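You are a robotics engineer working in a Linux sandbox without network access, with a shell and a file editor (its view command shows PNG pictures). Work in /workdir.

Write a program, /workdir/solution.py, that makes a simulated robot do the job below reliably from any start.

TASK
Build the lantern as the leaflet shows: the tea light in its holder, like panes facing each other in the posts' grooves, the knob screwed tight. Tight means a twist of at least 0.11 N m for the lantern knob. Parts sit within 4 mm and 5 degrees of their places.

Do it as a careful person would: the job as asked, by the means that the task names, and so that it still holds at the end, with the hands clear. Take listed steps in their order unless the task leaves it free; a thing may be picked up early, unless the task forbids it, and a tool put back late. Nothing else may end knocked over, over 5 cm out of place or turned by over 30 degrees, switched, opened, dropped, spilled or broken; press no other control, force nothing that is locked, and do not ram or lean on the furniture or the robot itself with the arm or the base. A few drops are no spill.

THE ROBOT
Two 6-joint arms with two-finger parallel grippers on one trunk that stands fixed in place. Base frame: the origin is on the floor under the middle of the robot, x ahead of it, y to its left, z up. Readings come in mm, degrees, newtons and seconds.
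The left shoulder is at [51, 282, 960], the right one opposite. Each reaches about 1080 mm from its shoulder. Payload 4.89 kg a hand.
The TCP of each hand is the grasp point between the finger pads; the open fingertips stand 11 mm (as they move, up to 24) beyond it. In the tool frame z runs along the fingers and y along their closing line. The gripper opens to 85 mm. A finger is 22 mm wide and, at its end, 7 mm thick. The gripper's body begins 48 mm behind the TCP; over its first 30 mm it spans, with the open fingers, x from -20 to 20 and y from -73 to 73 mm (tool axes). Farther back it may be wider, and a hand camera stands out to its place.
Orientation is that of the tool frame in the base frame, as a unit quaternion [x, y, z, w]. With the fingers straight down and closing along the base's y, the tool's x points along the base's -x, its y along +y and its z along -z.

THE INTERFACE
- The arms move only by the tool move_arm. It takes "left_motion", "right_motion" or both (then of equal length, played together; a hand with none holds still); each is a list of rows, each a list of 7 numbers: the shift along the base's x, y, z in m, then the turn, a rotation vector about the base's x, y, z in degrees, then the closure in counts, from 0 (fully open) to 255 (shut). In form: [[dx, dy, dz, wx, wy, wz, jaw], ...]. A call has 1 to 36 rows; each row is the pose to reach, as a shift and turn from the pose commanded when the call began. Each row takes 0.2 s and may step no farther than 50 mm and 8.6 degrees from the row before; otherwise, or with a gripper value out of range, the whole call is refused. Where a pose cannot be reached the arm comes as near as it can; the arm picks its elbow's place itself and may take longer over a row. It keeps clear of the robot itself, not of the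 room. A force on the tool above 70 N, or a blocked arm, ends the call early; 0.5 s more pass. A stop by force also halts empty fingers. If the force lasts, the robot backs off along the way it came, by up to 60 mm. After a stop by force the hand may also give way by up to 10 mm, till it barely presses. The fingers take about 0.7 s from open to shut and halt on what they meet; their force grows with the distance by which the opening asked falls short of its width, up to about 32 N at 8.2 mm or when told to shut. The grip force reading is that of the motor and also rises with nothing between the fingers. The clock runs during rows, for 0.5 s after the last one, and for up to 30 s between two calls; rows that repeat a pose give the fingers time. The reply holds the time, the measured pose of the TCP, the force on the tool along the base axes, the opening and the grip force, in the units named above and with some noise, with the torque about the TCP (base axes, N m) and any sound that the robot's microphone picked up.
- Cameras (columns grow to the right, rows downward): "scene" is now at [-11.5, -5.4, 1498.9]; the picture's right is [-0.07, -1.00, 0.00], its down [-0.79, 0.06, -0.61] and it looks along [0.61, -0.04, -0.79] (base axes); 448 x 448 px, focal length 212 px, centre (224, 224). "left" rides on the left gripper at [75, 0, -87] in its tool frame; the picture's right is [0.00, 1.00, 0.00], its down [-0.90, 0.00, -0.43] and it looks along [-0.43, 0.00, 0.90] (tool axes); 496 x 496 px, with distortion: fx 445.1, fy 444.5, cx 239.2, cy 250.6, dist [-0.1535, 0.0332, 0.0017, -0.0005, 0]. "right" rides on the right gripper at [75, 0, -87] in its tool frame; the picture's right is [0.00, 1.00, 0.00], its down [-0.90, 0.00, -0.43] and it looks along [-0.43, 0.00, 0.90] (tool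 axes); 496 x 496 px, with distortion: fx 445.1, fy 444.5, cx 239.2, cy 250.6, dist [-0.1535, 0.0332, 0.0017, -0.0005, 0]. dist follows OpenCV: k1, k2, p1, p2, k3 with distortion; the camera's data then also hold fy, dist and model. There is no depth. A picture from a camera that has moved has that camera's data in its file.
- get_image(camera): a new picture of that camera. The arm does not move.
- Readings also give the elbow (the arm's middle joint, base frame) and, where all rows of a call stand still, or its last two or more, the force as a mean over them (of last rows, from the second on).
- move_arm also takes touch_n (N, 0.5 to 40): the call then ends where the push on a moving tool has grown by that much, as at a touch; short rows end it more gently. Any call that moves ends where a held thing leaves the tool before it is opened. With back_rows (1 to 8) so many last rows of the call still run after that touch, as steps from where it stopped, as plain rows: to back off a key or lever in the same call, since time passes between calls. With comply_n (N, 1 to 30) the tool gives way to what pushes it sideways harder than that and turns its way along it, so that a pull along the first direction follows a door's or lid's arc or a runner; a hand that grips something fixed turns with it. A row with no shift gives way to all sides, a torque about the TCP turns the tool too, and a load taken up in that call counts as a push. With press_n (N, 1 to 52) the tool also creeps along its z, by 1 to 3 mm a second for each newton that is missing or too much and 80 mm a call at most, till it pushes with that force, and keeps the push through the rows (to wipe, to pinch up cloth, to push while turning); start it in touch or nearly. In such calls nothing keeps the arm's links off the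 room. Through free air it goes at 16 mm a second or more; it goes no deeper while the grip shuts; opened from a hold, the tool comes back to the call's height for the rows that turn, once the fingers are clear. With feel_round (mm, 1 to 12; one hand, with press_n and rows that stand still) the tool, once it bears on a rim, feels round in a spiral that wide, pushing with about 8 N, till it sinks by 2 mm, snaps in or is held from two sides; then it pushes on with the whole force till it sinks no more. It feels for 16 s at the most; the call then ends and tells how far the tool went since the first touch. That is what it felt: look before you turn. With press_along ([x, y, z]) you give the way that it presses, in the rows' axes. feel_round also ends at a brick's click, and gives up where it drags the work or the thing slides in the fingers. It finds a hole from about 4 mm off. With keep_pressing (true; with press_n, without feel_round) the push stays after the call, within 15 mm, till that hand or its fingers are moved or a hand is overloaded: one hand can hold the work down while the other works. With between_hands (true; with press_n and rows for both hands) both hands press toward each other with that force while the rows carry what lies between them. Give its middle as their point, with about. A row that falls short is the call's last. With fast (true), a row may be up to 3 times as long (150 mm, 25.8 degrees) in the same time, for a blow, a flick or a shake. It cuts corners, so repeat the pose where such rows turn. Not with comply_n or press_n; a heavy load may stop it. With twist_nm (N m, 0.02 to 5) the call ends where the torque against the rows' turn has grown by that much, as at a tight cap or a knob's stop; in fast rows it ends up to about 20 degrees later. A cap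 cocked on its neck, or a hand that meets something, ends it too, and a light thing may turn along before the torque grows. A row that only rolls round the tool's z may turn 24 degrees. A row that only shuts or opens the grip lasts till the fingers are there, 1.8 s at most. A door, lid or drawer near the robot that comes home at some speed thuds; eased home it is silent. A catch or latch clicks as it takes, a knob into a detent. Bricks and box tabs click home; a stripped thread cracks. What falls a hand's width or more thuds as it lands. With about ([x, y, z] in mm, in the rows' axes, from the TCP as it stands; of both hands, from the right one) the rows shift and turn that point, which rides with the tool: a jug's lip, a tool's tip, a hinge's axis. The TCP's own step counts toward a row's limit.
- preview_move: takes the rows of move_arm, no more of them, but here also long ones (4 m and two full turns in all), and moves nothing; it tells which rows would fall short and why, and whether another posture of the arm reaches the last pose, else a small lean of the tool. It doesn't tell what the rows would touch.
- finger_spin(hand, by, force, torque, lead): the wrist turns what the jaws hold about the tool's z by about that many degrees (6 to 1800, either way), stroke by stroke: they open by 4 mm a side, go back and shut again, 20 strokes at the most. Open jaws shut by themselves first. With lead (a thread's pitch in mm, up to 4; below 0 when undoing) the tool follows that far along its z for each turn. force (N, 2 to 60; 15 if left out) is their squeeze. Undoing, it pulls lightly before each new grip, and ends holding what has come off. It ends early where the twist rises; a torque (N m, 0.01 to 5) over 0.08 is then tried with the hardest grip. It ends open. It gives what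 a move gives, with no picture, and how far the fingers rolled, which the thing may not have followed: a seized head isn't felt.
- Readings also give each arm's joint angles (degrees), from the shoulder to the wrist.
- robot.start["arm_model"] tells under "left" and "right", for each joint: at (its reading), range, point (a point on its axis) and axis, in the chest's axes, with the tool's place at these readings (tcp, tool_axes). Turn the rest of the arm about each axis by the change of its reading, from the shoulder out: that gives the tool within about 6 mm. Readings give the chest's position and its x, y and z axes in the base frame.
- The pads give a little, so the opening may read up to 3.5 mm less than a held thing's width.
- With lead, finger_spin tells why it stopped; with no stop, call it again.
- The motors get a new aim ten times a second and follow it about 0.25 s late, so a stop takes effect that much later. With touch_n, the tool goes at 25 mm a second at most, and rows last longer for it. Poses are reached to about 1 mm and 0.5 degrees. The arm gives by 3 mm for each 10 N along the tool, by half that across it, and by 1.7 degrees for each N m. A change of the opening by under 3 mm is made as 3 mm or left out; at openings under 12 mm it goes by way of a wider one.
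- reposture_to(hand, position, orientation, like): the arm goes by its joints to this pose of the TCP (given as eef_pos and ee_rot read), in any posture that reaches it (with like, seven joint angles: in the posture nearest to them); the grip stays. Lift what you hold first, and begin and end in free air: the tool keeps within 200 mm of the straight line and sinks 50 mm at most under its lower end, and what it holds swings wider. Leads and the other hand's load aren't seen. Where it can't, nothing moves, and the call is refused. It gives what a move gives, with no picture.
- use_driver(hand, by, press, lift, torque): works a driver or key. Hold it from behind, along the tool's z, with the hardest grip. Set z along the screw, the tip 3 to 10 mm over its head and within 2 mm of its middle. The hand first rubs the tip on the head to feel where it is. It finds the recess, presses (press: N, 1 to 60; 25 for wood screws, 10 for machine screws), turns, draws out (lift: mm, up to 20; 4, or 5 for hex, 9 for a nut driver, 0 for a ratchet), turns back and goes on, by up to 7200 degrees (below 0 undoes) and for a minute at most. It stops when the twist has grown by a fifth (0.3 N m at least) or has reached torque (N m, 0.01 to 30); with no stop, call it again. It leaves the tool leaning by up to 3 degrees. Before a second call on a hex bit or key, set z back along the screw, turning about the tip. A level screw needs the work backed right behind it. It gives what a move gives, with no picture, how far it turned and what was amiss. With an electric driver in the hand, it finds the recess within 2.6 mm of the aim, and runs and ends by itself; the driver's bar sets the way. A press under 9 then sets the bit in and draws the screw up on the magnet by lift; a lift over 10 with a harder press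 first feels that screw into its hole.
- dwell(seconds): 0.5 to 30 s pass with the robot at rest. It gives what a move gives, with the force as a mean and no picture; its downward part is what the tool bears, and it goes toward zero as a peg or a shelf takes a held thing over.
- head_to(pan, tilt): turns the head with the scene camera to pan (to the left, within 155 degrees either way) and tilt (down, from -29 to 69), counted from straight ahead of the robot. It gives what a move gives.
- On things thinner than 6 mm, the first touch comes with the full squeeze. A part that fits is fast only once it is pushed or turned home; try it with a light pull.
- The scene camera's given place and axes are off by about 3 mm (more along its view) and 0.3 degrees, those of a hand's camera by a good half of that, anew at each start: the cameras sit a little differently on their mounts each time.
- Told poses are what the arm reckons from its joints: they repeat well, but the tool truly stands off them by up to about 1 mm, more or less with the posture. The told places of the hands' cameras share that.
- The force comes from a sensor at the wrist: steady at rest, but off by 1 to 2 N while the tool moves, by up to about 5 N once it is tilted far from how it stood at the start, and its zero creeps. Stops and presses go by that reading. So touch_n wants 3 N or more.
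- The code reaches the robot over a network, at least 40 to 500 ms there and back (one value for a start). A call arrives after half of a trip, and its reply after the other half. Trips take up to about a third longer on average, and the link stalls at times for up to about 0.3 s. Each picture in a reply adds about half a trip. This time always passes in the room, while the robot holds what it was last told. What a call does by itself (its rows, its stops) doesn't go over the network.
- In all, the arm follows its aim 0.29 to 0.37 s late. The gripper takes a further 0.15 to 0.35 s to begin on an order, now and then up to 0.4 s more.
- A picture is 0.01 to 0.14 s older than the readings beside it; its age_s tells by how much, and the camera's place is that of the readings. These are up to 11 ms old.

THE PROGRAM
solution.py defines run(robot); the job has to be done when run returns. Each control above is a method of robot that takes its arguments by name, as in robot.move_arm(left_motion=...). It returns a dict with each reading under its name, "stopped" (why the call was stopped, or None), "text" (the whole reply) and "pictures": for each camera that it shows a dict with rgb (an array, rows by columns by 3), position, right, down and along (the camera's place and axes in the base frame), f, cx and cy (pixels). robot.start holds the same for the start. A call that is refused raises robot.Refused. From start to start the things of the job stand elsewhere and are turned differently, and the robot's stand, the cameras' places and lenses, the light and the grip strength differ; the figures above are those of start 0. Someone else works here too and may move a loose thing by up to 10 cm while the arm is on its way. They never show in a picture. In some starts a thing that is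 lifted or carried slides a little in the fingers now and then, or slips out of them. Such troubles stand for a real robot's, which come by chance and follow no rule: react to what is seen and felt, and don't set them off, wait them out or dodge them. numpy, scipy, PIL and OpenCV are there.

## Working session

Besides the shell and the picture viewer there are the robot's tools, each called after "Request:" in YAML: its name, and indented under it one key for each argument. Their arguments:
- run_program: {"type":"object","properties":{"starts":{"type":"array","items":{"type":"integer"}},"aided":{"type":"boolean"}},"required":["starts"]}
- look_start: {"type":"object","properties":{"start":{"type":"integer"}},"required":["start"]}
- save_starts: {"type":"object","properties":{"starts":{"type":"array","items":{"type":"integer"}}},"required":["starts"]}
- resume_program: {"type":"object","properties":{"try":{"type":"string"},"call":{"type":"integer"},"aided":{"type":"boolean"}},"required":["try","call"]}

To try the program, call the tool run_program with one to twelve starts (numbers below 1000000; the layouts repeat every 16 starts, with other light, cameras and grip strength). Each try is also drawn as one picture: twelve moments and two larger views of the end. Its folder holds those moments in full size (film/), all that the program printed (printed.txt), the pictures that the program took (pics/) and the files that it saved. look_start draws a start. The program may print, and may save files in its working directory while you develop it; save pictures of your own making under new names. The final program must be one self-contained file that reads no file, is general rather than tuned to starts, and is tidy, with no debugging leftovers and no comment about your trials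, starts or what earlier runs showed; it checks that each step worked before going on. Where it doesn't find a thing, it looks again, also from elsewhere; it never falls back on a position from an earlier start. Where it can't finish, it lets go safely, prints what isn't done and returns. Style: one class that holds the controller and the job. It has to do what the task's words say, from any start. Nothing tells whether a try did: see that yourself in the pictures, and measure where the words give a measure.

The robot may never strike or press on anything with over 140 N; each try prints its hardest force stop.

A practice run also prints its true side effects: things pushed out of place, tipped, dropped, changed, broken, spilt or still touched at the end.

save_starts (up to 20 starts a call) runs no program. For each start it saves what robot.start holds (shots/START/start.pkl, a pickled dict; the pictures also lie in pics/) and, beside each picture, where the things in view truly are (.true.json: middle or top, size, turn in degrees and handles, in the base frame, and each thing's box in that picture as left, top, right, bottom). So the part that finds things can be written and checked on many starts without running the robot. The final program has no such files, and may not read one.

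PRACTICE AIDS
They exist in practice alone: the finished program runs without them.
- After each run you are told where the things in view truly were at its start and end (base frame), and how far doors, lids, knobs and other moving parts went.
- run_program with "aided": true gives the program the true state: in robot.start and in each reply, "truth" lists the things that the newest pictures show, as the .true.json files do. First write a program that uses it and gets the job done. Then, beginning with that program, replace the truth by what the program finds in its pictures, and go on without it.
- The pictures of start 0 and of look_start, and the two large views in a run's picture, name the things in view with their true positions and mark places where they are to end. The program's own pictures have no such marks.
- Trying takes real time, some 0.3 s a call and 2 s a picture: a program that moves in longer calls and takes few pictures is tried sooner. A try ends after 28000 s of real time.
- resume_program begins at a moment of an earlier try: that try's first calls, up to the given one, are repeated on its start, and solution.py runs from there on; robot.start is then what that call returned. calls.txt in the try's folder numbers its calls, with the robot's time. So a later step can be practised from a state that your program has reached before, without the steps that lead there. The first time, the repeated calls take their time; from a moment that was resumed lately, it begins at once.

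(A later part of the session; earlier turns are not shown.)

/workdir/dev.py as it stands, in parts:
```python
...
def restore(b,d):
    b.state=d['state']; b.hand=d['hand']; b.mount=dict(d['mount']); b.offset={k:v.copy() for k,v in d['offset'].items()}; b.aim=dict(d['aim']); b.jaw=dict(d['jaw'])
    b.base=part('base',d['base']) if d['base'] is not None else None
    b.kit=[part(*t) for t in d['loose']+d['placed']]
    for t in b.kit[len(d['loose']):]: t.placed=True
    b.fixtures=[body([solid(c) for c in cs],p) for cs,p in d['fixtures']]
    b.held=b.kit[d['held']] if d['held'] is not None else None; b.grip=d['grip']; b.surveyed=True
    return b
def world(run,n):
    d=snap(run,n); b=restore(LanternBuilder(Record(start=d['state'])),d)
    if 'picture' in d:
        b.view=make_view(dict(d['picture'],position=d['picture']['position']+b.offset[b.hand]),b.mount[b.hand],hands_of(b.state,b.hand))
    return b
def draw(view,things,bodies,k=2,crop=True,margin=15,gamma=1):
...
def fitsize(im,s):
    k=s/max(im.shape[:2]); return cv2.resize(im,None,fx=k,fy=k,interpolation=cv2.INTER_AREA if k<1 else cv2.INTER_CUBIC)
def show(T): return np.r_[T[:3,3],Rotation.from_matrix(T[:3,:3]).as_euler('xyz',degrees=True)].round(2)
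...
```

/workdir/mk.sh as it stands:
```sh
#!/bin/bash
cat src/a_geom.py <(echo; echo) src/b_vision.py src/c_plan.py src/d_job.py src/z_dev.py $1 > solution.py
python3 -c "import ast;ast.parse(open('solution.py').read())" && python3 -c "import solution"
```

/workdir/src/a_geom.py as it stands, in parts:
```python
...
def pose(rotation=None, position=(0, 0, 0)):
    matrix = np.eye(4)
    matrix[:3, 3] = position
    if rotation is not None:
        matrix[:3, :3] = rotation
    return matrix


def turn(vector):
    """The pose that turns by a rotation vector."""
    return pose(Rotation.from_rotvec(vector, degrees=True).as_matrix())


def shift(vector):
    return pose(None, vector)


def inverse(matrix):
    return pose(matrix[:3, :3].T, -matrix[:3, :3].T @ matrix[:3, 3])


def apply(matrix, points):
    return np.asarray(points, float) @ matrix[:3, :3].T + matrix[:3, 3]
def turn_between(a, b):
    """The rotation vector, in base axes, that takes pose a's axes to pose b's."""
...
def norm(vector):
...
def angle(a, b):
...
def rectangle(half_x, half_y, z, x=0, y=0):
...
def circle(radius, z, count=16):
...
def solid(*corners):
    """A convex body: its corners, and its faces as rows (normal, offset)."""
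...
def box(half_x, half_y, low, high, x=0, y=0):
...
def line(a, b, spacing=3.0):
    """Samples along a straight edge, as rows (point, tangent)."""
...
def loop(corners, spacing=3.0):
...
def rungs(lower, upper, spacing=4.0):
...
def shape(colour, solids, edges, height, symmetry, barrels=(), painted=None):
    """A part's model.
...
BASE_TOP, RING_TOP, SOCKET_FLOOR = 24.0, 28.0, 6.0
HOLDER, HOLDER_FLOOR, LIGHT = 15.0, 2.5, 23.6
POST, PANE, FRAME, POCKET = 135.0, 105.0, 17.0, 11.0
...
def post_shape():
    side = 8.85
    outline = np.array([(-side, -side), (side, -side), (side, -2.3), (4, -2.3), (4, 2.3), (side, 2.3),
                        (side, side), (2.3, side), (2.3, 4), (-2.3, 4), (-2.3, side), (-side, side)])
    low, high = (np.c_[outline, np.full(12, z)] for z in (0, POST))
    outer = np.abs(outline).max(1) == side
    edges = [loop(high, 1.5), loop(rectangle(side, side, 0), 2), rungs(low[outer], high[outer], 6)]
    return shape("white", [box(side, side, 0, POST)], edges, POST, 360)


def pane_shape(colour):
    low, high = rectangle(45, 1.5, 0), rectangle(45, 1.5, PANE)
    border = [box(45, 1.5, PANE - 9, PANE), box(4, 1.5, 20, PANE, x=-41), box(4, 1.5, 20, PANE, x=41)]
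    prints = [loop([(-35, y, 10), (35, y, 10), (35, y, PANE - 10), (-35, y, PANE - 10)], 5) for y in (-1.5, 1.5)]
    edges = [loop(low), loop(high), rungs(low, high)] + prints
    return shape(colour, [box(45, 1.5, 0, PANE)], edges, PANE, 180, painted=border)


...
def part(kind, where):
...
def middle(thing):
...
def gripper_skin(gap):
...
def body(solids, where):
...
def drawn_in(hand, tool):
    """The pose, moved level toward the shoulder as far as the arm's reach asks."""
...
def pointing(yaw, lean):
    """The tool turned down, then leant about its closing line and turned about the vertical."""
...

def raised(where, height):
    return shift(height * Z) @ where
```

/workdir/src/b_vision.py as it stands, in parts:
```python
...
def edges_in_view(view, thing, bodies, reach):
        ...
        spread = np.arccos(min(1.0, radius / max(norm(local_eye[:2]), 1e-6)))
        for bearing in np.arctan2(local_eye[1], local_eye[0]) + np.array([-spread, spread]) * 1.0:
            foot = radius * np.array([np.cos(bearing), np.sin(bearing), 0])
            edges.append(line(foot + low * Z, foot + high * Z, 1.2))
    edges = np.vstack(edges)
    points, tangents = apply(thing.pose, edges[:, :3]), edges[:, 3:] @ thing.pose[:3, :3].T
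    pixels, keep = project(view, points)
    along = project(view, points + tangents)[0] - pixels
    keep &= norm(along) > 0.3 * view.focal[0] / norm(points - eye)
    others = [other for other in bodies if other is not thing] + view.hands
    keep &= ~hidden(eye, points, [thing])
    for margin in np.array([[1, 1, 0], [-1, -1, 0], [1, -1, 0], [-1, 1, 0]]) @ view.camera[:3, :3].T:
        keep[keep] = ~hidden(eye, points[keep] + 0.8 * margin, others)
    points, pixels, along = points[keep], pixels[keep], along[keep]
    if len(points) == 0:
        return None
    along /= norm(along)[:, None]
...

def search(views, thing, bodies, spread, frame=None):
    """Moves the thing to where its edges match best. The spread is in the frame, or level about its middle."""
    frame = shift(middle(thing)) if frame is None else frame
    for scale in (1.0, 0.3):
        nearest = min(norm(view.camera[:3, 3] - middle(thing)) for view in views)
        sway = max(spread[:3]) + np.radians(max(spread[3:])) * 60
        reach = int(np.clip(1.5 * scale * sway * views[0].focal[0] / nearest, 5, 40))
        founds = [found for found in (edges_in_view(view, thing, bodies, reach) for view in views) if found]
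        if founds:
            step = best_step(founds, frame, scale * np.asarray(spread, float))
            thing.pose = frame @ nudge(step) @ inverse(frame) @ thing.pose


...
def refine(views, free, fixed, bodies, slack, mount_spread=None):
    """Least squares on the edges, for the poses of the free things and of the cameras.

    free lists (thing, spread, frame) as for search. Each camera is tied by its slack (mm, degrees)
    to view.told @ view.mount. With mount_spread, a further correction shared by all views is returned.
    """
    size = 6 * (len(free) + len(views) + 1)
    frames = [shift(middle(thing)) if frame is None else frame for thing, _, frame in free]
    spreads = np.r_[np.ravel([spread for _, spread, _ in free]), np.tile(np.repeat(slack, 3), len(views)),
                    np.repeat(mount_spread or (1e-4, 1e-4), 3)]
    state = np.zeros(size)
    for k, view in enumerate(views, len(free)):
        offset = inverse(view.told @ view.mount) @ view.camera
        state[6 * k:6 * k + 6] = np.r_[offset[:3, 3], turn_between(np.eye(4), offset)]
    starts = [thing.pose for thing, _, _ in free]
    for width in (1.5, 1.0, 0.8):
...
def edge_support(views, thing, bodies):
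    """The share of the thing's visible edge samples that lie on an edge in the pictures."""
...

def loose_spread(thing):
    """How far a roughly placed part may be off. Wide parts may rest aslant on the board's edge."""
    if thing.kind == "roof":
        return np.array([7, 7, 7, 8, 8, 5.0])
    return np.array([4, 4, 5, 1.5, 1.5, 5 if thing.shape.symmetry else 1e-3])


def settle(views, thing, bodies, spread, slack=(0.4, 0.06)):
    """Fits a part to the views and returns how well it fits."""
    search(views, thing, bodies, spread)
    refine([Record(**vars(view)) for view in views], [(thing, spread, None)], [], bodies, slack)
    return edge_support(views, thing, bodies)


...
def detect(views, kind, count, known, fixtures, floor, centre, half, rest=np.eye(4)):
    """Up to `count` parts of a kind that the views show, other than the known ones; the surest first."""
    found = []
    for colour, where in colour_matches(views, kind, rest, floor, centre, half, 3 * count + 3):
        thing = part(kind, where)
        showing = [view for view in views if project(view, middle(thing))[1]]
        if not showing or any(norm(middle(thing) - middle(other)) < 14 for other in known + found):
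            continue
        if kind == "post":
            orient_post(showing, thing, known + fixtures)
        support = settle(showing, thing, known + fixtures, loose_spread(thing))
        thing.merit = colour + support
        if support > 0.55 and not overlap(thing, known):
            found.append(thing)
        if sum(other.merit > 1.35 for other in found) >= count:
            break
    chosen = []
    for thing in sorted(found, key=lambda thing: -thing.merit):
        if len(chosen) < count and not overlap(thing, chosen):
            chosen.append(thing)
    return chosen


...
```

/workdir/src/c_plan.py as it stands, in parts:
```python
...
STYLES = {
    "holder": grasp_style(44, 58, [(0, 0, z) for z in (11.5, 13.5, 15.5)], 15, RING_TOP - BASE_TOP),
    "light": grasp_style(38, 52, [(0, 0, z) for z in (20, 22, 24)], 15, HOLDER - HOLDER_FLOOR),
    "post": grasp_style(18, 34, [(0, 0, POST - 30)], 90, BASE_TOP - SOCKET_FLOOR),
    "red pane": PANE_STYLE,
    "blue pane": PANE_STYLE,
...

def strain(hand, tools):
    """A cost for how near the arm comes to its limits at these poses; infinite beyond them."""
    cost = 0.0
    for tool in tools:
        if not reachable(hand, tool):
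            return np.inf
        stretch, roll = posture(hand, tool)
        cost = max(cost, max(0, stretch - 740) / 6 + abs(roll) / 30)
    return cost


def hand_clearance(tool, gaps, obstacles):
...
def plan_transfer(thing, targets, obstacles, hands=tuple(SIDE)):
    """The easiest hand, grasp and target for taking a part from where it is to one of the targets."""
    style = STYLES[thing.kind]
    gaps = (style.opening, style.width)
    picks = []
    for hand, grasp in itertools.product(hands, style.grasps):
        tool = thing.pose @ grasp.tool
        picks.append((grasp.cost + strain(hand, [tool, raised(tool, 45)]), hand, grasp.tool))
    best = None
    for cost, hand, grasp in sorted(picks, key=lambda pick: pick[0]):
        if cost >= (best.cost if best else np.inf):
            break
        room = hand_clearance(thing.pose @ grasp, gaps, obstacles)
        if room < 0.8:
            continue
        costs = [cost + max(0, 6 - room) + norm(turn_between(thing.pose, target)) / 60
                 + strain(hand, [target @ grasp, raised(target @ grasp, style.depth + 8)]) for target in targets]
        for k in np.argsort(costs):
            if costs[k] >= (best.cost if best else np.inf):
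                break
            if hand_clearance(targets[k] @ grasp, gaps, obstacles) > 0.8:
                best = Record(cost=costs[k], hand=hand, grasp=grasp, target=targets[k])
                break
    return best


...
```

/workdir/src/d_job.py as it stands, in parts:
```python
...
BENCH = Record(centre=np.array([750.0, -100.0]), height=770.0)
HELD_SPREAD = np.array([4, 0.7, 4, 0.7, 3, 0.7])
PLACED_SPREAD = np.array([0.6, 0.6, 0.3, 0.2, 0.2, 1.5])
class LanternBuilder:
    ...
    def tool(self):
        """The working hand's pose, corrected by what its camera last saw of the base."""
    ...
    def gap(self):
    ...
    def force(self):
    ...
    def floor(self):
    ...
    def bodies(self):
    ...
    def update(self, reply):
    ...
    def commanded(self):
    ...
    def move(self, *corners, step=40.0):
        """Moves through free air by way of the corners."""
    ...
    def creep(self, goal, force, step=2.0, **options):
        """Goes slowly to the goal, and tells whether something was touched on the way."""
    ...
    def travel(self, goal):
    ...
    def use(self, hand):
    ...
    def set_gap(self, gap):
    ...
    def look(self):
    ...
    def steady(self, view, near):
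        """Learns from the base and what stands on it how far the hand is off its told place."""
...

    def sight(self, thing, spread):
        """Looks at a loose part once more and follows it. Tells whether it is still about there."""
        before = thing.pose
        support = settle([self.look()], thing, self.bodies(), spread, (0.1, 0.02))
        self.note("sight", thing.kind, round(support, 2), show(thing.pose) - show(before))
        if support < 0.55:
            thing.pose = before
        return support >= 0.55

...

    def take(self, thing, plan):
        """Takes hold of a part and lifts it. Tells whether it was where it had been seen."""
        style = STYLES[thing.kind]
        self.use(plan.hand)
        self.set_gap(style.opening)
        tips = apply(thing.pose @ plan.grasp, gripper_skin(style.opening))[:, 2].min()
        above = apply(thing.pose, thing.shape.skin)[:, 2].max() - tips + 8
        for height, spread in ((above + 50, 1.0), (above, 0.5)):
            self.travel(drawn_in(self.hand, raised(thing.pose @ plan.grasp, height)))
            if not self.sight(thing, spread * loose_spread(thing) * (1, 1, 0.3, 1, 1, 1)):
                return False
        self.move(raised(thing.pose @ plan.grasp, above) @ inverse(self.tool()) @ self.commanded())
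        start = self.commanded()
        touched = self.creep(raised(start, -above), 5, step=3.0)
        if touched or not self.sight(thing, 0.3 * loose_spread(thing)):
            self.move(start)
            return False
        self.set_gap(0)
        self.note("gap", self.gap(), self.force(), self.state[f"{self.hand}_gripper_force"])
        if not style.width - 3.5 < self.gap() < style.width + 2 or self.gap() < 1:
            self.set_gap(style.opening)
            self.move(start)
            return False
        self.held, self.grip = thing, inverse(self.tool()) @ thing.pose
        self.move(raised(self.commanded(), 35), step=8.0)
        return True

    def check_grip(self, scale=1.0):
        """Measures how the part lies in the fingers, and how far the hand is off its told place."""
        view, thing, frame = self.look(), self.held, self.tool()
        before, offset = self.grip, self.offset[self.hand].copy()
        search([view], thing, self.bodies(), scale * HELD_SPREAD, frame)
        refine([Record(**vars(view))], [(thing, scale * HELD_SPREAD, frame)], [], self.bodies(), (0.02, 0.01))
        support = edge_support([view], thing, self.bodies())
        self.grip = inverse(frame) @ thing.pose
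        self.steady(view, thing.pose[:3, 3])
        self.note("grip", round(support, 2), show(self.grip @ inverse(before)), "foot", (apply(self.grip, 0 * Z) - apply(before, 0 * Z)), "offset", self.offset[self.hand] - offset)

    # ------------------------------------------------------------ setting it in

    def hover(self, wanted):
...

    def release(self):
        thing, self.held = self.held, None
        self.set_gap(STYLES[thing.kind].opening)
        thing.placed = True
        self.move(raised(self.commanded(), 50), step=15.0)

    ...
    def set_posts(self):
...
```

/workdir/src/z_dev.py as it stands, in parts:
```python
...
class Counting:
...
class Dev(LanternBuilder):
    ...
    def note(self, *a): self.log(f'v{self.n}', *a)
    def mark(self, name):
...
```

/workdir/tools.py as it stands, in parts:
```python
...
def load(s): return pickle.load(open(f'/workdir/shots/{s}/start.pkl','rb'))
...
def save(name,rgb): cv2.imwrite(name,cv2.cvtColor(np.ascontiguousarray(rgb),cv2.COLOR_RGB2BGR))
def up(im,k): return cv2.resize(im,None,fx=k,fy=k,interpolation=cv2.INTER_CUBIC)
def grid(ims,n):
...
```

```bash
cd /workdir && head -150 runs/008_start32/printed.txt | cut -c1-170
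```

```text
[104] == mark survey calls 46 real 101
[104] v18 plan holder right 3 [ 768.16   11.62  795.5  -179.46    0.28 -120.  ] [ 731.24 -100.35  793.19   -0.04   -0.01  -45.23]
[123] v19 sight holder 0.96 [-1.53  0.59  0.51  0.77  0.33 -0.01]
[125] v20 sight holder 0.97 [-0.16  0.05  0.29 -0.33 -0.04  0.01]
[128] v21 sight holder 0.92 [ 0.11 -0.28 -0.07 -0.17  0.15  0.  ]
[131] v21 gap 43.7 [ 0.  -0.2  0.4] 34.8
[135] v22 grip 0.91 [-0.57  0.53 -0.02 -0.05  0.16  0.05] foot [-0.5   0.55 -0.02] offset [-0.09 -0.33  0.36]
[137] v23 grip 0.96 [-0.26 -0.23  0.5   0.01 -0.2   0.02] foot [-0.36 -0.24  0.49] offset [ 0.4  -0.28 -0.22]
[139] v23 hover [-0.68 -0.71  0.11] [-0.01  0.01  0.07]
[140] v23 hover [ 0.42  0.19 -0.09] [-0.01  0.01  0.07]
[142] v23 hover [ 0.22 -0.12 -0.09] [-0.01  0.01 -0.5 ]
[143] v23 hover [ 0.02 -0.11  0.61] [-0.01  0.01  0.07]
[145] v23 tap [0. 0. 0.] False sunk 4.4 [ 0.02 -0.11] [-0.2  0.1  0. ]
[147] v23 seat True sunk 4.6 of 4.0 [0.33 0.  ] [-0.8  0.1  1. ]
[150] v24 placed holder 0.91 [-0.02  0.22 -0.48  0.28 -0.18  0.24]
[150] == mark set_holder calls 70 real 158
[150] v24 plan light right 0 [ 746.74 -235.48  804.94 -179.93   -0.48 -165.  ] [ 731.24 -100.35  795.69   -0.03    0.02   -0.23]
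[154] v25 sight light 0.94 [-0.27  0.02  0.94 -0.27  0.44  0.  ]
[156] v26 sight light 0.81 [-0.4  -0.11  0.32  0.34 -0.48  0.  ]
[160] v27 sight light 0.79 [ 0.28  0.1  -0.05 -0.12 -0.47  0.  ]
[163] v27 gap 37.6 [-0.3 -0.2  0.3] 34.1
[167] v28 grip 0.79 [-2.58 -0.41  1.28 -0.31  1.65 -0.28] foot [-1.52 -0.22  1.26] offset [-0.16 -0.22 -0.22]
[168] v29 grip 0.75 [ 0.01 -0.15 -0.1  -0.03  0.26 -0.02] foot [ 0.18 -0.13 -0.09] offset [0.05 0.25 0.07]
[170] v29 hover [-0.25 -0.59  0.1 ] [-0.16  0.26 -0.16]
[171] v29 hover [0.07 0.39 0.11] [-0.33 -0.23 -0.16]
[173] v29 hover [ 0.29  0.34 -0.4 ] [ 0.19  0.19 -0.04]
[174] v29 hover [ 0.09 -0.36  0.  ] [ 0.19  0.19 -0.04]
[177] v29 tap [0. 0. 0.] False sunk 5.0 [ 0.09 -0.26] [-0.2 -0.2 -0.2]
[180] v29 seat True sunk 13.1 of 12.5 [ 0.09 -0.36] [ 0.  -0.4  0.4]
[183] v30 placed light 0.96 [-0.97 -0.59 -0.34  0.07  0.05  0.22]
[183] == mark set_light calls 93 real 206
[183] v30 costs [[11.06  6.52  4.97  5.02]
 [ 5.9   8.29  4.03  2.19]
 [ 1.87  5.59  8.65  4.24]
 [ 8.88 17.41 10.43  1.18]]
[183] v30 plan post right 4 [656.27 109.85 891.81 178.66  -1.24 -89.89] [781.44 -50.55 775.15   0.03  -0.02 179.77]
[189] v31 sight post 0.98 [ 3.13 -0.81 -0.6   1.36 -0.25 -0.36]
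[191] v32 sight post 0.92 [ 0.15  0.97 -0.2   0.1   0.38 -0.33]
[196] v33 sight post 0.86 [-0.08 -0.64  1.53 -0.05  0.16  0.4 ]
[198] v33 gap 18.1 [-0.1 -0.2  0. ] 35.0
[204] v34 grip 0.83 [-3.81 -0.18  2.88 -0.05 -0.32  0.61] foot [-4.5  -0.09  2.88] offset [-0.36 -0.34  0.06]
[206] v35 grip 0.89 [ 0.49  0.36 -0.23 -0.06 -0.17 -0.02] foot [ 0.12  0.48 -0.25] offset [ 0.19 -0.26  0.18]
[208] v35 hover [ 1.22  0.8  -0.26] [ 0.07 -0.44  0.15]
[209] v35 hover [-1.16  0.24  0.09] [ 0.19  0.48 -0.08]
[210] v35 hover [ 0.13 -0.22  0.51] [ 0.07  0.02 -0.19]
[212] v35 hover [ 0.03 -0.02 -0.29] [ 0.07  0.02 -0.19]
[214] v35 tap [0. 0. 0.] False sunk 5.4 [0.38 0.08] [0.2 0.1 0.1]
[216] v35 down False sunk 13.3 [0.23 0.29] [-0.1  0.2  0.3]
[219] v35 seat True sunk 19.8 of 18.0 [0.33 0.39] [0.1 0.  0.8]
[222] v36 placed post 0.93 [ 0.07 -0.55 -1.47 -0.29 -0.18  0.38]
[222] v36 plan post right 7 [ 656.65  165.15  891.36 -179.9    -0.08  -89.87] [ 781.05 -150.54  775.2     0.02    0.03   89.77]
[227] v37 sight post 0.94 [-0.53 -0.25 -0.77 -0.09 -0.05  0.  ]
[229] v38 sight post 0.95 [ 0.14 -1.49  0.76  0.52  0.22  0.48]
[234] v39 sight post 0.88 [ -0.42  -0.83   1.25  -0.08  -0.31 359.13]
[236] v39 gap 18.1 [-0.4  0.2  0.5] 34.5
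[242] v40 grip 0.79 [-3.07  0.68  2.18  0.4  -0.04 -0.17] foot [-3.15 -0.17  2.18] offset [-0.23  0.25 -0.02]
[243] v41 grip 0.87 [ 0.77 -0.03 -0.74 -0.22 -0.3  -0.05] foot [ 0.12  0.46 -0.75] offset [0.14 0.19 0.03]
[245] v41 hover [-0.46  0.45  0.57] [ 0.15  0.22 -0.  ]
[246] v41 hover [-0.16  0.85 -0.23] [ 0.15  0.22 -0.  ]
[248] v41 hover [ 0.68 -1.09 -0.51] [-0.42 -0.36  0.  ]
[249] v41 hover [0.04 0.15 0.27] [ 0.15  0.22 -0.  ]
[252] v41 tap [0. 0. 0.] False sunk 4.2 [0.19 0.15] [-0.1 -0.2 -0.2]
[253] v41 down False sunk 13.4 [0.34 0.25] [-0.5  0.1 -0.6]
[256] v41 seat True sunk 19.0 of 18.0 [ 0.24 -0.05] [-0.3  0.2  0.4]
[259] v42 placed post 0.92 [ 0.04  1.17 -0.5   0.35 -0.11 -0.16]
[259] v42 plan post left 1 [ 656.67  220.26  891.24 -179.75    0.06  179.82] [681.44 -50.15 775.18  -0.02  -0.03 -90.23]
[269] v43 sight post 0.99 [-0.08 -0.76 -0.33 -0.08 -0.32  0.28]
[270] v44 sight post 0.99 [2.05 0.76 1.14 1.14 0.37 0.65]
[276] v45 sight post 0.95 [ 0.33  0.07  0.36  0.3   0.04 -0.89]
[277] v45 gap 18.1 [-0.5  0.3  0.7] 34.4
[283] v46 grip 0.88 [-2.5  -0.81  2.97 -0.1   2.06 -0.24] foot [ 1.91 -0.61  2.9 ] offset [ 0.3  -0.   -0.01]
[284] v47 grip 0.92 [-0.38  0.31 -0.01 -0.14  0.09 -0.05] foot [-0.19  0.61 -0.01] offset [-0.2  -0.43  0.06]
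[286] v47 hover [-0.14 -1.01 -0.11] [-0.17  0.13  0.38]
[287] v47 hover [ 0.81  1.04 -0.49] [ 0.42 -0.44 -0.18]
[289] v47 hover [-0.24 -0.32  0.29] [-0.16  0.13 -0.19]
[290] v47 hover [-0.34 -0.82 -0.01] [-0.16  0.13  0.26]
[293] v47 tap [0. 0. 0.] False sunk 3.9 [ 0.01 -0.46] [0.3 0.3 2.7]
[294] v47 down False sunk 14.2 [0.61 0.24] [ 0.  -0.2  0.1]
[297] v47 seat True sunk 20.6 of 18.0 [ 0.36 -0.11] [-0.3 -0.1  0.7]
[300] v48 placed post 0.94 [-0.12 -1.4  -2.14 -0.64  0.16  1.06]
[300] v48 plan post right 1 [ 656.56   55.06  891.61 -179.87   -0.1  -179.78] [ 681.05 -150.15  775.24   -0.03    0.02   -0.23]
[311] v49 sight post 0.98 [-0.41 -0.51 -0.6  -0.14  0.26 -0.13]
[312] v50 sight post 0.91 [ 1.75  0.16  0.47  0.18 -0.68 -0.84]
[318] v51 sight post 0.96 [-0.33  0.07  0.92  0.04 -0.39  0.4 ]
[319] v51 gap 18.1 [-0.2  0.2  0. ] 34.9
[325] v52 grip 0.93 [-2.35 -0.31  2.21 -0.05  1.25 -0.19] foot [ 0.32 -0.21  2.19] offset [-0.21  0.3   0.18]
[326] v53 grip 0.91 [-0.03  0.14  0.13 -0.03 -0.11 -0.07] foot [-0.27  0.22  0.13] offset [ 0.14  0.   -0.  ]
[328] v53 hover [-0.01 -0.28 -0.27] [-0.16  0.18  0.13]
[330] v53 hover [-0.    0.56 -0.07] [ 0.18 -0.06 -0.32]
[331] v53 hover [ 0.09  0.87 -0.17] [ 0.18 -0.06  0.25]
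[332] v53 hover [-0.16 -0.63  0.13] [-0.28  0.06 -0.21]
[335] v53 tap [0. 0. 0.] False sunk 3.4 [ 0.59 -0.08] [-0.6  0.8  3. ]
[336] v53 down False sunk 14.1 [ 0.29 -0.14] [2.  1.6 1.1]
[339] v53 seat True sunk 20.0 of 18.0 [ 0.54 -0.64] [0.  0.5 0.9]
[342] v54 placed post 0.85 [ 0.22 -0.57 -0.76  0.05 -0.04 -0.17]
[342] == mark set_posts calls 191 real 442
[342] v54 costs [[11.76 12.55  9.71  7.93]
 [22.97 29.76 10.06  8.3 ]
 [22.95 29.73 10.03  8.26]
 [22.65 29.28  9.75  7.99]]
[342] v54 plan blue pane right 13 [ 768.16   99.39  869.55 -178.63    0.31  -89.9 ] [ 781.37 -100.31  793.19    0.      0.     89.51]
[349] v55 sight blue pane 0.98 [ 0.19 -1.81 -0.31  0.21  1.22 -0.32]
[350] v56 sight blue pane 0.9 [ 0.94 -0.15 -0.13 -0.36  0.04 -0.14]
[355] v57 sight blue pane 0.94 [-1.8   0.01 -0.31  0.82 -0.07  0.17]
[357] v57 gap 3.1 [-5.9  0.2  2.1] 29.9
[362] v58 grip 0.84 [-0.51  1.27  1.34 -0.35 -0.84  0.62] foot [-1.94  1.85  1.33] offset [ 0.46  0.04 -0.24]
[363] v59 grip 0.86 [-0.03  0.2   0.57  0.18  0.13 -0.08] foot [ 0.2  -0.11  0.58] offset [0.11 0.22 0.06]
[365] v59 hover [-0.32  0.74  0.2 ] [0.32 0.1  0.25]
[367] v59 hover [ 0.37 -0.63  0.1 ] [-0.01 -0.22 -0.32]
[368] v59 hover [-0.5  -0.13 -0.  ] [-0.01  0.27  0.25]
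[369] v59 hover [0.77 0.07 0.1 ] [-0.01 -0.22 -0.23]
[372] v59 tap [0. 0. 0.] False sunk 5.3 [0.67 0.17] [-0.4  0.1 -0.5]
[379] v59 down False sunk 112.0 [0.57 0.37] [-0.3  0.2  0.2]
[382] v59 seat True sunk 118.7 of 117.0 [0.51 0.22] [-0.3  0.1  1.1]
[385] v60 placed blue pane 0.99 [ 0.49  0.41 -1.71 -0.28  0.09  0.15]
[385] v60 plan red pane left 10 [769.08 234.92 867.92 178.64  -1.09  90.41] [730.63 -49.08 793.19   0.     0.   179.64]
[396] v61 sight red pane 0.99 [ 2.39 -0.92  1.41 -0.84  0.46 -0.49]
[397] v62 sight red pane 1.0 [ 0.35  0.6  -0.37 -0.28 -0.5   0.06]
[402] v63 sight red pane 0.94 [-0.73  0.4  -1.12  0.61 -0.25 -0.05]
[404] v63 gap 3.1 [-8.   0.4  1.9] 29.8
[412] v64 grip 0.71 [-1.75 -0.85  4.38 -1.22 -0.23  0.1 ] foot [-2.16  1.28  4.27] offset [0.03 0.48 0.17]
[414] v65 grip 0.63 [-0.52  0.36 -0.64 -0.13  0.83  0.13] foot [ 0.97  0.6  -0.64] offset [-0.12  0.02  0.16]
[416] v65 hover [0.14 0.78 0.43] [ 0.21 -0.04  0.21]
[417] v65 hover [-0.43 -0.17 -0.09] [-0.24  0.07 -0.37]
[418] v65 hover [0.34 0.28 0.23] [ 0.21 -0.04  0.21]
[420] v65 hover [-0.56  0.38 -0.17] [ 0.21 -0.04  0.21]
[422] v65 tap [0. 0. 0.] True sunk 2.7 [-0.67  0.38] [-0.8 -0.3  0.7]
[424] v65 down True sunk 2.7 [-0.67  0.08] [-0.7  0.1  1.4]
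[426] v65 seat True sunk 2.8 of 117.0 [-1.19 -0.13] [-0.6  0.5  0.8]
[429] v66 placed red pane 0.64 [  2.18   0.91 114.26   0.4   -0.25   1.56]
[429] v66 plan red pane left 23 [828.22 102.07 868.78 177.41   7.98  89.67] [ 731.37 -150.82  793.19    0.      0.   -179.99]
[436] v67 sight red pane 1.0 [ 0.73  0.95 -0.04  0.54 -0.19 -0.1 ]
[437] v68 sight red pane 0.85 [-1.05 -0.06 -0.28  0.61  0.15  0.02]
[442] v69 sight red pane 0.77 [-0.49 -1.14 -0.56  0.38  0.05 -0.04]
[444] v69 gap 3.1 [-6.8  0.1  0.4] 29.7
[453] v70 grip 0.56 [-5.68 -0.09  2.28 -1.72 -0.82  0.4 ] foot [-7.13  2.94  2.27] offset [-0.37  0.02 -0.13]
[455] v71 grip 0.59 [-0.57 -0.08  0.07 -0.24 -0.1   0.22] foot [-0.78  0.36  0.05] offset [ 0.08  0.11 -0.03]
[457] v71 hover [ 0.73 -0.35  0.79] [ 0.01 -0.36 -0.16]
[458] v71 hover [-0.62  0.09 -0.31] [0.09 0.22 0.41]
[460] v71 hover [-0.18  0.15  0.5 ] [ 0.12  0.21 -0.16]
[462] v71 tap [0. 0. 0.] False sunk 2.9 [-0.69 -0.04] [-1.   0.3  3.4]
[463] v71 down True sunk 2.9 [-0.68 -0.45] [-1.2  0.3  0.6]
[465] v71 seat True sunk 2.7 of 117.0 [-0.18  0.06] [-1.5  0.1  1.3]
[468] v72 placed red pane 0.49 [  0.26  -0.17 114.45   0.06   0.06   5.36]
TROUBLE the blue pane is out of reach
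[468] == mark end calls 266 real 638
```

```bash
cd /workdir && python3 -c "
from dev import *
ims=[]
for n in (33,35,59,63,65,71):
    b=world('008',n); t=b.held or min(b.kit,key=lambda t:norm(middle(t)-b.tool()[:3,3]))
    if b.held: t.pose=b.tool()@b.grip
    im=draw(b.view,[t],b.bodies(),k=2,crop=False,gamma=.8)
    ims.append(im[100:992,250:750][::1,::1])
save('tmp/a.png',fitsize(grid(ims,6),1800))
"
```

```text
(no output)
```

View /workdir/tmp/a.png

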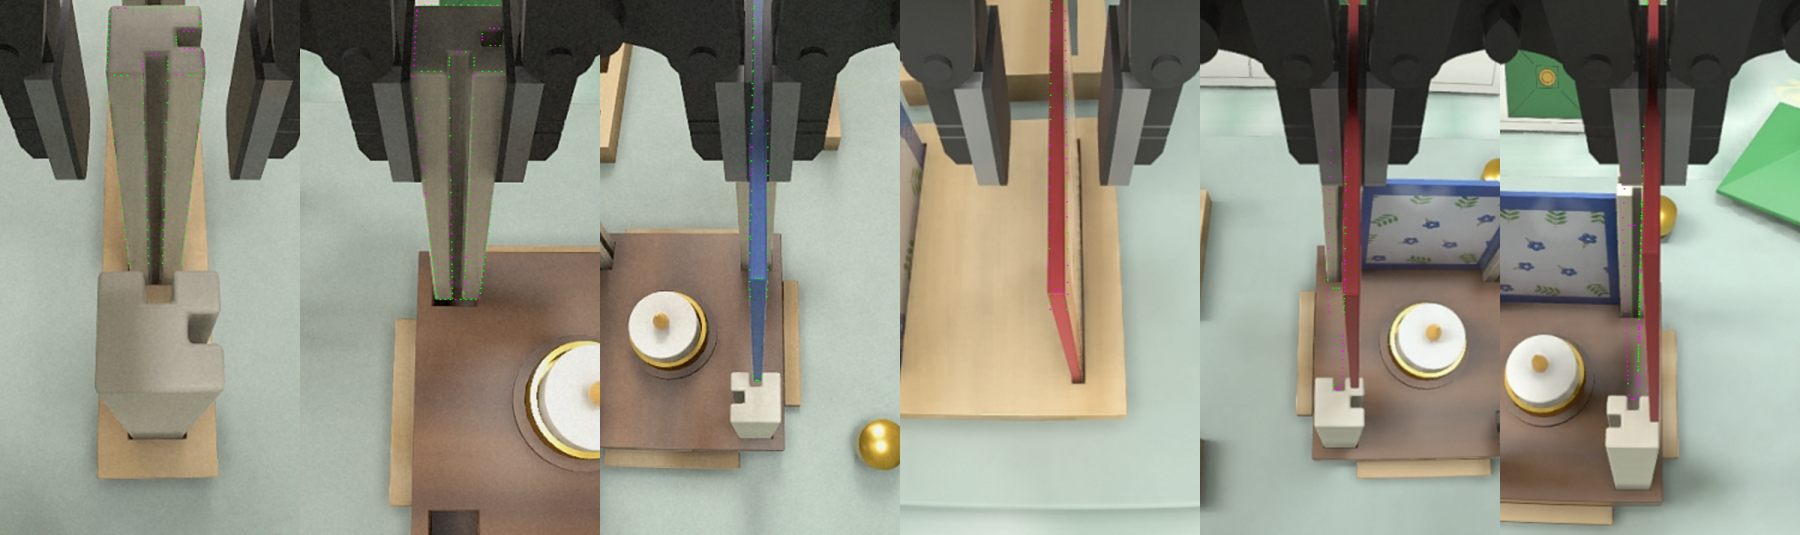

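```bash
cd /workdir && python3 -c "
from dev import *
for g,h,sunk,mouth in ((21,23,4.6,28),(27,29,13.1,39),(33,35,19.8,24),(39,41,19.0,24),(45,47,20.6,24),(51,53,20.0,24),(57,59,118.7,141),(63,65,2.7,141),(69,71,2.8,141)):
    a=world('008',g); b=world('008',h); c=world('008',h+1)
    gp=c.grip; t=b.held
    seat_tcp=b.floor()+mouth-sunk+gp[2,3]
    print(t.kind,a.hand,'floor',round(b.floor(),2),'lift',round(seat_tcp-a.tool()[2,3],2),'grip',show(gp),'true gz',round(a.tool()[2,3]-b.floor(),2), a.offset[a.hand], c.offset[c.hand])
print([show(m) for m in a.mount.values()])
"; python3 -c "
from dev import *
b=world('008',35); im=b.view.image[::-1,::-1]
c=im[0:90,200:330]; c=255*(c/c.max())**.6
b=world('008',33); im=b.view.image[::-1,::-1]
d=im[0:90,200:330]; e=im[235:375,195:335]
save('tmp/a.png',grid([up(x.astype(np.uint8),k) for x,k in ((c,4),(d,4),(e,3))],3))"
```

```text
holder right floor 769.19 lift 24.54 grip [  -0.73   -0.19   27.84 -179.98   -0.08 -120.03] true gz 26.71 [0. 0. 0.] [ 0.31 -0.61  0.14]
light right floor 769.19 lift 27.09 grip [  -1.11    0.01   37.85  179.62   -1.64 -165.36] true gz 36.66 [ 0.62 -0.47 -0.05] [ 0.52 -0.44 -0.2 ]
post right floor 769.19 lift 6.53 grip [ -4.78   0.9  123.93 179.73  -0.76  -0.04] true gz 121.61 [ 0.69 -0.34 -0.2 ] [ 0.53 -0.93  0.05]
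post right floor 769.19 lift 6.43 grip [  -1.27    0.41  123.72 -179.99    0.12   90.69] true gz 122.29 [ 0.52 -0.85 -0.12] [ 0.42 -0.41 -0.1 ]
post left floor 769.19 lift 6.29 grip [  1.53  -0.33 125.69 178.13  -0.13 -89.12] true gz 122.8 [ 0.95  0.95 -0.61] [ 1.05  0.51 -0.55]
post right floor 769.19 lift 6.3 grip [  -0.53    1.15  124.81 -179.63   -0.42  179.63] true gz 122.51 [ 0.57 -0.51 -0.3 ] [ 0.5  -0.22 -0.12]
blue pane right floor 769.19 lift 23.61 grip [  -2.05   -0.71  101.16  179.87    0.88 -179.6 ] true gz 99.86 [ 0.31  0.23 -0.05] [ 0.88  0.48 -0.23]
red pane left floor 769.19 lift 142.38 grip [ -0.36   6.22 103.83 178.07   1.     0.14] true gz 99.75 [ 1.33  0.69 -0.86] [ 1.24  1.19 -0.53]
red pane left floor 769.19 lift 140.37 grip [  2.73   6.55 101.07 177.72   7.1    0.25] true gz 98.89 [ 1.3   1.18 -0.61] [ 1.01  1.31 -0.77]
[array([-0.71, -0.39,  0.84, -0.16,  0.08, -0.18]), array([ 0.77, -0.82,  1.93, -0.04, -0.05,  0.05])]
```

View /workdir/tmp/a.png

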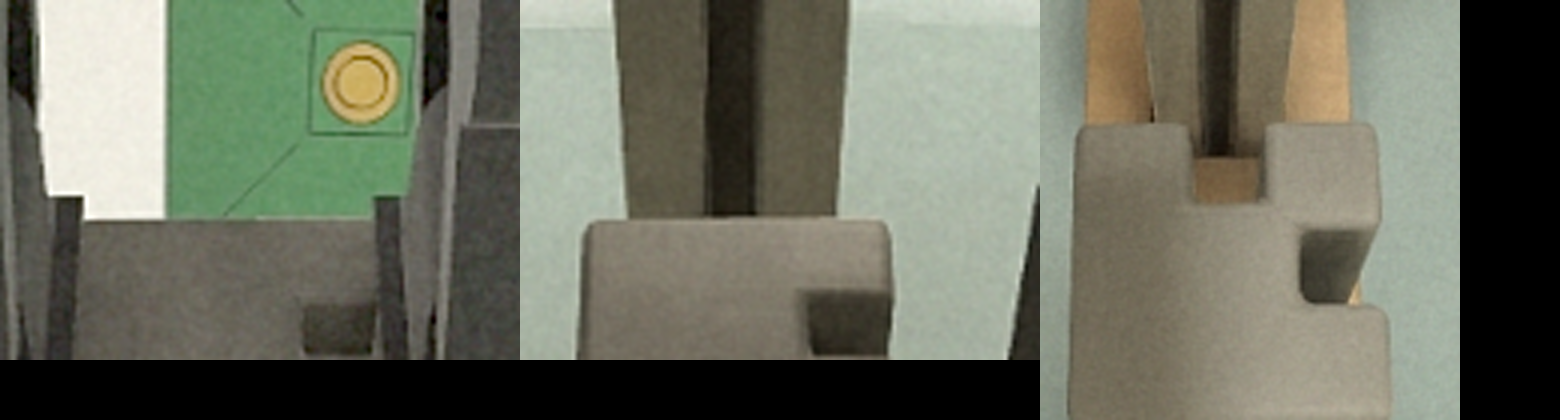

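```bash
cd /workdir && python3 - <<'E'
s=open('src/a_geom.py').read()
s=s.replace("HOLDER, HOLDER_FLOOR, LIGHT = 15.0, 2.5, 23.6","HOLDER, HOLDER_FLOOR, LIGHT = 15.0, 2.8, 23.6")
s=s.replace("    edges = [loop(high, 1.5), loop(rectangle(side, side, 0), 2), rungs(low[outer], high[outer], 6)]",
"    rounded_top = high * (0.975, 0.975, 0.998)\n    edges = [loop(rounded_top, 1.5), loop(rectangle(side, side, 0), 2), rungs(low[outer], high[outer], 6)]")
s=s.replace('''    return shape("white", [box(side, side, 0, POST)], edges, POST, 360)''','''    return shape("white", [box(8.7, 8.7, 0, POST - 0.2)], edges, POST, 360)''')
s=s.replace('''    edges = [loop(low), loop(high), rungs(low, high)] + prints
''','''    ends = [line((x, -1.2, z), (x, 1.2, z), 0.4) for x in (-45, 45) for z in (0, PANE)]
    edges = [loop(low), loop(high), rungs(low, high)] + prints + ends
''')
s=s.replace('''def raised(where, height):''','''def upright(where):
    """The same place and heading without any tilt."""
    return shift(where[:3, 3]) @ turn(np.degrees(np.arctan2(where[1, 0], where[0, 0])) * Z)


def tilt(where):
    return angle(where[:3, 2], Z)


def raised(where, height):''')
open('src/a_geom.py','w').write(s)

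s=open('src/b_vision.py').read()
s=s.replace("keep &= norm(along) > 0.3 *","keep &= norm(along) > 0.12 *")
s=s.replace('''    """Moves the thing to where its edges match best. The spread is in the frame, or level about its middle."""
    frame = shift(middle(thing)) if frame is None else frame''','''    """Moves the thing to where its edges match best. The spread is in the frame, or in the thing's own."""
    frame = own_frame(thing) if frame is None else frame''')
s=s.replace("frames = [shift(middle(thing)) if frame is None","frames = [own_frame(thing) if frame is None")
s=s.replace('''def search(views''','''def own_frame(thing):
    return thing.pose @ shift(thing.shape.height / 2 * Z)


def search(views''')
a=s.index("def loose_spread"); b=s.index("def settle")
s=s[:a]+'''def loose_spread(thing):
    """How far a roughly placed part may be off. The roof may rest aslant on the board's edge."""
    tilts = {"roof": (8, 8), "post": (0.3, 0.3), "red pane": (1.5, 0.2), "blue pane": (1.5, 0.2)}
    reach = 7 if thing.kind == "roof" else 4
    return np.array([reach, reach, reach, *tilts.get(thing.kind, (1, 1)), 5 if thing.shape.symmetry else 1e-3])


'''+s[b:]
s=s.replace('''        thing.merit = colour + support
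''','''        if abs(thing.pose[2, 3] - floor) < 4 and kind != "roof":
            thing.pose = raised(thing.pose, floor - thing.pose[2, 3])
            support = settle(showing, thing, known + fixtures, loose_spread(thing) * (0.5, 0.5, 0.05, 1, 1, 0.3))
        thing.merit = colour + support
''')
open('src/b_vision.py','w').write(s)

s=open('src/d_job.py').read()
s=s.replace("HELD_SPREAD = np.array([4, 0.7, 4, 0.7, 3, 0.7])","FIRM_SPREAD = np.array([0.8, 0.5, 0.5, 0.3, 1.2, 0.4])\nSLID_SPREAD = np.array([5, 0.7, 7, 0.5, 6, 0.5])")
a=s.index("    def take(self"); b=s.index("    def release(self")
s=s[:a]+'''    def take(self, thing, plan):
        """Takes hold of a part and lifts it. Tells whether it was where it had been seen."""
        style = STYLES[thing.kind]
        self.use(plan.hand)
        self.set_gap(style.opening)
        tips = apply(stance(thing) @ plan.grasp, gripper_skin(style.opening))[:, 2].min()
        above = apply(thing.pose, thing.shape.skin)[:, 2].max() - tips + 8
        for height, share in ((above + 50, 1.0), (above, 0.5)):
            self.travel(drawn_in(self.hand, raised(stance(thing) @ plan.grasp, height)))
            if not self.sight(thing, share):
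                return False
        start = raised(stance(thing) @ plan.grasp, above)
        self.move(start)
        if self.creep(raised(start, -above), 5, step=3.0) or not self.sight(thing, 0.3):
            self.move(start)
            return False
        self.set_gap(0)
        self.note("gap", self.gap(), self.force(), self.state[f"{self.hand}_gripper_force"])
        if not max(1.0, style.width - 3.5) < self.gap() < style.width + 2:
            self.set_gap(style.opening)
            self.move(start)
            return False
        error = inverse(self.tool()) @ thing.pose @ plan.grasp
        self.held, self.grip = thing, shift(error[:3, 3] * (1, 0, 1)) @ inverse(plan.grasp)
        self.move(raised(self.commanded(), 35), step=8.0)
        return True

    def check_grip(self):
        """Measures how the part lies in the fingers, and how far the hand is off its told place."""
        view, thing, tool = self.look(), self.held, self.tool()
        before, offset = self.grip, self.offset[self.hand].copy()
        pads, fits = tool @ shift(8 * Z), []
        for spread in (FIRM_SPREAD, SLID_SPREAD):
            thing.pose = tool @ self.grip
            search([view], thing, self.bodies(), spread, pads)
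            refine([Record(**vars(view))], [(thing, FIRM_SPREAD, pads)], [], self.bodies(), (0.02, 0.01))
            fits.append((edge_support([view], thing, self.bodies()), inverse(tool) @ thing.pose))
        support, self.grip = fits[int(fits[1][0] > fits[0][0] + 0.06)]
        self.update({})
        self.steady(view, thing.pose[:3, 3])
        for support, grip in fits:
            self.note("grip", round(support, 2), show(shift(-8 * Z) @ grip @ inverse(before) @ shift(8 * Z)), "foot", grip[:3, 3] - before[:3, 3], "offset", self.offset[self.hand] - offset)

    # ------------------------------------------------------------ setting it in

    def hover(self, wanted):
        """Brings the held part to a pose as exactly as the arm can."""
        goal = wanted @ inverse(self.grip)
        for _ in range(4):
            self.move(raised(goal, 3), goal, step=15.0)
            miss = wanted[:3, 3] - self.held.pose[:3, 3]
            self.note("hover", -miss, turn_between(wanted, self.held.pose))
            if norm(miss[:2]) < 0.5:
                break
            goal = shift(0.6 * miss) @ goal

    def lower(self, target):
        """Lowers the held part, slowly at the mouth and at the seat, till it bears. Returns how high it stays."""
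        depth = STYLES[self.held.kind].depth
        for height, step in ((depth - 7, 1.0), (6, 4.0), (-7, 1.0)):
            way = self.held.pose[2, 3] - target[2, 3] - height
            if way > 0.5 and self.creep(raised(self.commanded(), -way), 4 + step / 2, step):
                break
        return self.held.pose[2, 3] - target[2, 3]

    def insert(self, target):
        """Sets the held part into its place, trying round about it if it catches on the rim."""
        depth = STYLES[self.held.kind].depth
        self.travel(drawn_in(self.hand, raised(target, depth + 28) @ inverse(self.grip)))
        self.check_grip()
        self.move(raised(target, depth + 8) @ inverse(self.grip), step=15.0)
        self.check_grip()
        for miss in np.vstack([np.zeros(3), circle(0.9, 0, 6), circle(1.8, 0, 10)]):
            self.hover(shift(miss) @ raised(target, depth + 3))
            height = self.lower(target)
            self.note("tap", miss, "height", round(height, 1), self.held.pose[:2, 3] - target[:2, 3], self.force())
            if height < min(3.0, depth / 2) or self.held.kind == "knob":
                return
            self.move(raised(self.commanded(), depth + 4 - height), step=8.0)
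        raise RuntimeError(f"the {self.held.kind} would not go in")

'''+s[b:]
s=s.replace('''    def sight(self, thing, spread):''','''    def sight(self, thing, share):''')
s=s.replace("self.bodies(), spread, (0.1, 0.02))\n        self.note(\"sight\"","self.bodies(), share * loose_spread(thing) * (1, 1, 0.1, 1, 1, 1), (0.1, 0.02))\n        self.note(\"sight\"")
open('src/d_job.py','w').write(s)

s=open('src/c_plan.py').read()
s=s.replace('''def strain(''','''def stance(thing):
    """The pose in which to take a part: upright, unless it really rests aslant."""
    return upright(thing.pose) if tilt(thing.pose) < (2 if thing.kind == "roof" else 5) else thing.pose


def strain(''')
s=s.replace("tool = thing.pose @ grasp.tool","tool = start @ grasp.tool").replace("hand_clearance(thing.pose @ grasp,","hand_clearance(start @ grasp,").replace("turn_between(thing.pose, target)","turn_between(start, target)")
s=s.replace("    gaps = (style.opening, style.width)\n","    start, gaps = stance(thing), (style.opening, style.width)\n")
open('src/c_plan.py','w').write(s)
s=open('src/z_dev.py').read()
s+='''def restore(b, path):
    d = pickle.load(open(path, 'rb'))
    b.state = {**d['state'], **b.state}; b.hand=d['hand']; b.mount=dict(d['mount']); b.offset={k:v.copy() for k,v in d['offset'].items()}; b.aim=dict(d['aim']); b.jaw=dict(d['jaw'])
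    b.base=part('base',d['base'])
    b.kit=[part(*t) for t in d['loose']+d['placed']]
    for t in b.kit[len(d['loose']):]: t.placed=True
    b.fixtures=[body([solid(c) for c in cs],p) for cs,p in d['fixtures']]
    b.held=b.kit[d['held']] if d['held'] is not None else None; b.grip=d['grip']; b.surveyed=True
    return b
'''
open('src/z_dev.py','w').write(s)
E
cat > e7.py <<'E'
def run(robot):
    b = restore(Dev(Counting(robot,191)),'/workdir/runs/008_start32/set_posts.pkl')
    try:
        for step in ('set_panes','set_frame','set_roof','set_knob'):
            getattr(b,step)(); b.mark(step)
    except RuntimeError as e: print('TROUBLE', e)
    b.mark('end')
E
./mk.sh e7.py; sed -n '189,193p' runs/008_start32/calls.txt
python3 - <<'E'
import os; os.chdir('/workdir')
from dev import *
for g,h in ((33,34),(39,40),(45,46),(51,52),(57,58),(63,64),(69,70)):
    a=world('008',g); b=world('008',h); t=b.held
    gp=b.grip; gz=a.tool()[2,3]-a.floor()+.5
    R=Rotation.from_matrix(gp[:3,:3]).as_euler('xyz',degrees=True)
    lean=8 if h==70 else 0
    G=inverse(turn(round(R[2]/90)*90*Z*0+0*Z)@pointing(0,lean)); 
    best=min((inverse(turn(r*Z)@pointing(0,lean)) for r in (0,90,180,270)),key=lambda M:norm(turn_between(M,gp)))
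    b.grip=best@shift(-gz*Z); b.update({})
    b.look=lambda: b.view; b.note=print; print(t.kind); b.check_grip()
E
```

```text
189 340.3 s move_arm
190 341.9 s move_arm
191 342.1 s get_image
192 345.0 s move_arm
193 348.9 s move_arm
post
grip 0.83 [-1.44  0.13 -0.4  -0.24 -0.92 -0.03] foot [-3.26  0.61 -0.42] offset [-0.36 -0.33  0.07]
grip 0.83 [-1.61  0.15 -0.32 -0.23 -1.28 -0.28] foot [-4.16  0.62 -0.34] offset [-0.36 -0.33  0.07]
post
grip 0.83 [-0.53  0.32 -0.17 -0.01 -0.18  0.05] foot [-0.9   0.35 -0.17] offset [-0.23  0.24 -0.01]
grip 0.83 [-0.94  0.32  0.23  0.06 -0.02 -0.01] foot [-0.97  0.2   0.23] offset [-0.23  0.24 -0.01]
post
grip 0.91 [ 0.03 -0.98  0.15 -0.44  1.18  0.13] foot [ 2.4  -0.08  0.12] offset [ 0.29  0.   -0.03]
grip 0.88 [-0.52 -0.96  0.68 -0.48  1.37  0.12] foot [2.24 0.02 0.65] offset [ 0.29  0.   -0.03]
post
grip 0.93 [-0.08  0.3   0.04 -0.2   0.16 -0.06] foot [0.25 0.7  0.04] offset [-0.22  0.27  0.15]
grip 0.88 [ 1.04  0.27 -1.05 -0.15 -0.25  0.02] foot [ 0.55  0.57 -1.05] offset [-0.22  0.27  0.15]
blue pane
grip 0.91 [-0.59 -0.38  0.16 -0.05 -1.03  0.07] foot [-2.24 -0.3   0.14] offset [ 0.52  0.08 -0.63]
grip 0.92 [-0.85 -0.4   0.95 -0.06 -0.95  0.09] foot [-2.38 -0.3   0.94] offset [ 0.52  0.08 -0.63]
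red pane
grip 0.98 [ 0.35 -0.74  0.19  0.04 -0.71  0.11] foot [-0.79 -0.8   0.18] offset [-0.3   0.47 -0.25]
grip 0.95 [-1.26 -0.71  5.54  0.08 -0.21  0.1 ] foot [-1.6  -0.84  5.54] offset [-0.3   0.47 -0.25]
red pane
grip 0.79 [-0.54 -0.59 -0.52  0.18 -1.21  0.18] foot [-2.45 -0.84 -0.25] offset [-0.36  0.11 -0.27]
grip 0.79 [-0.77 -0.6  -1.8   0.18  0.86  0.19] foot [ 0.58 -0.82 -2.02] offset [-0.36  0.11 -0.27]
```

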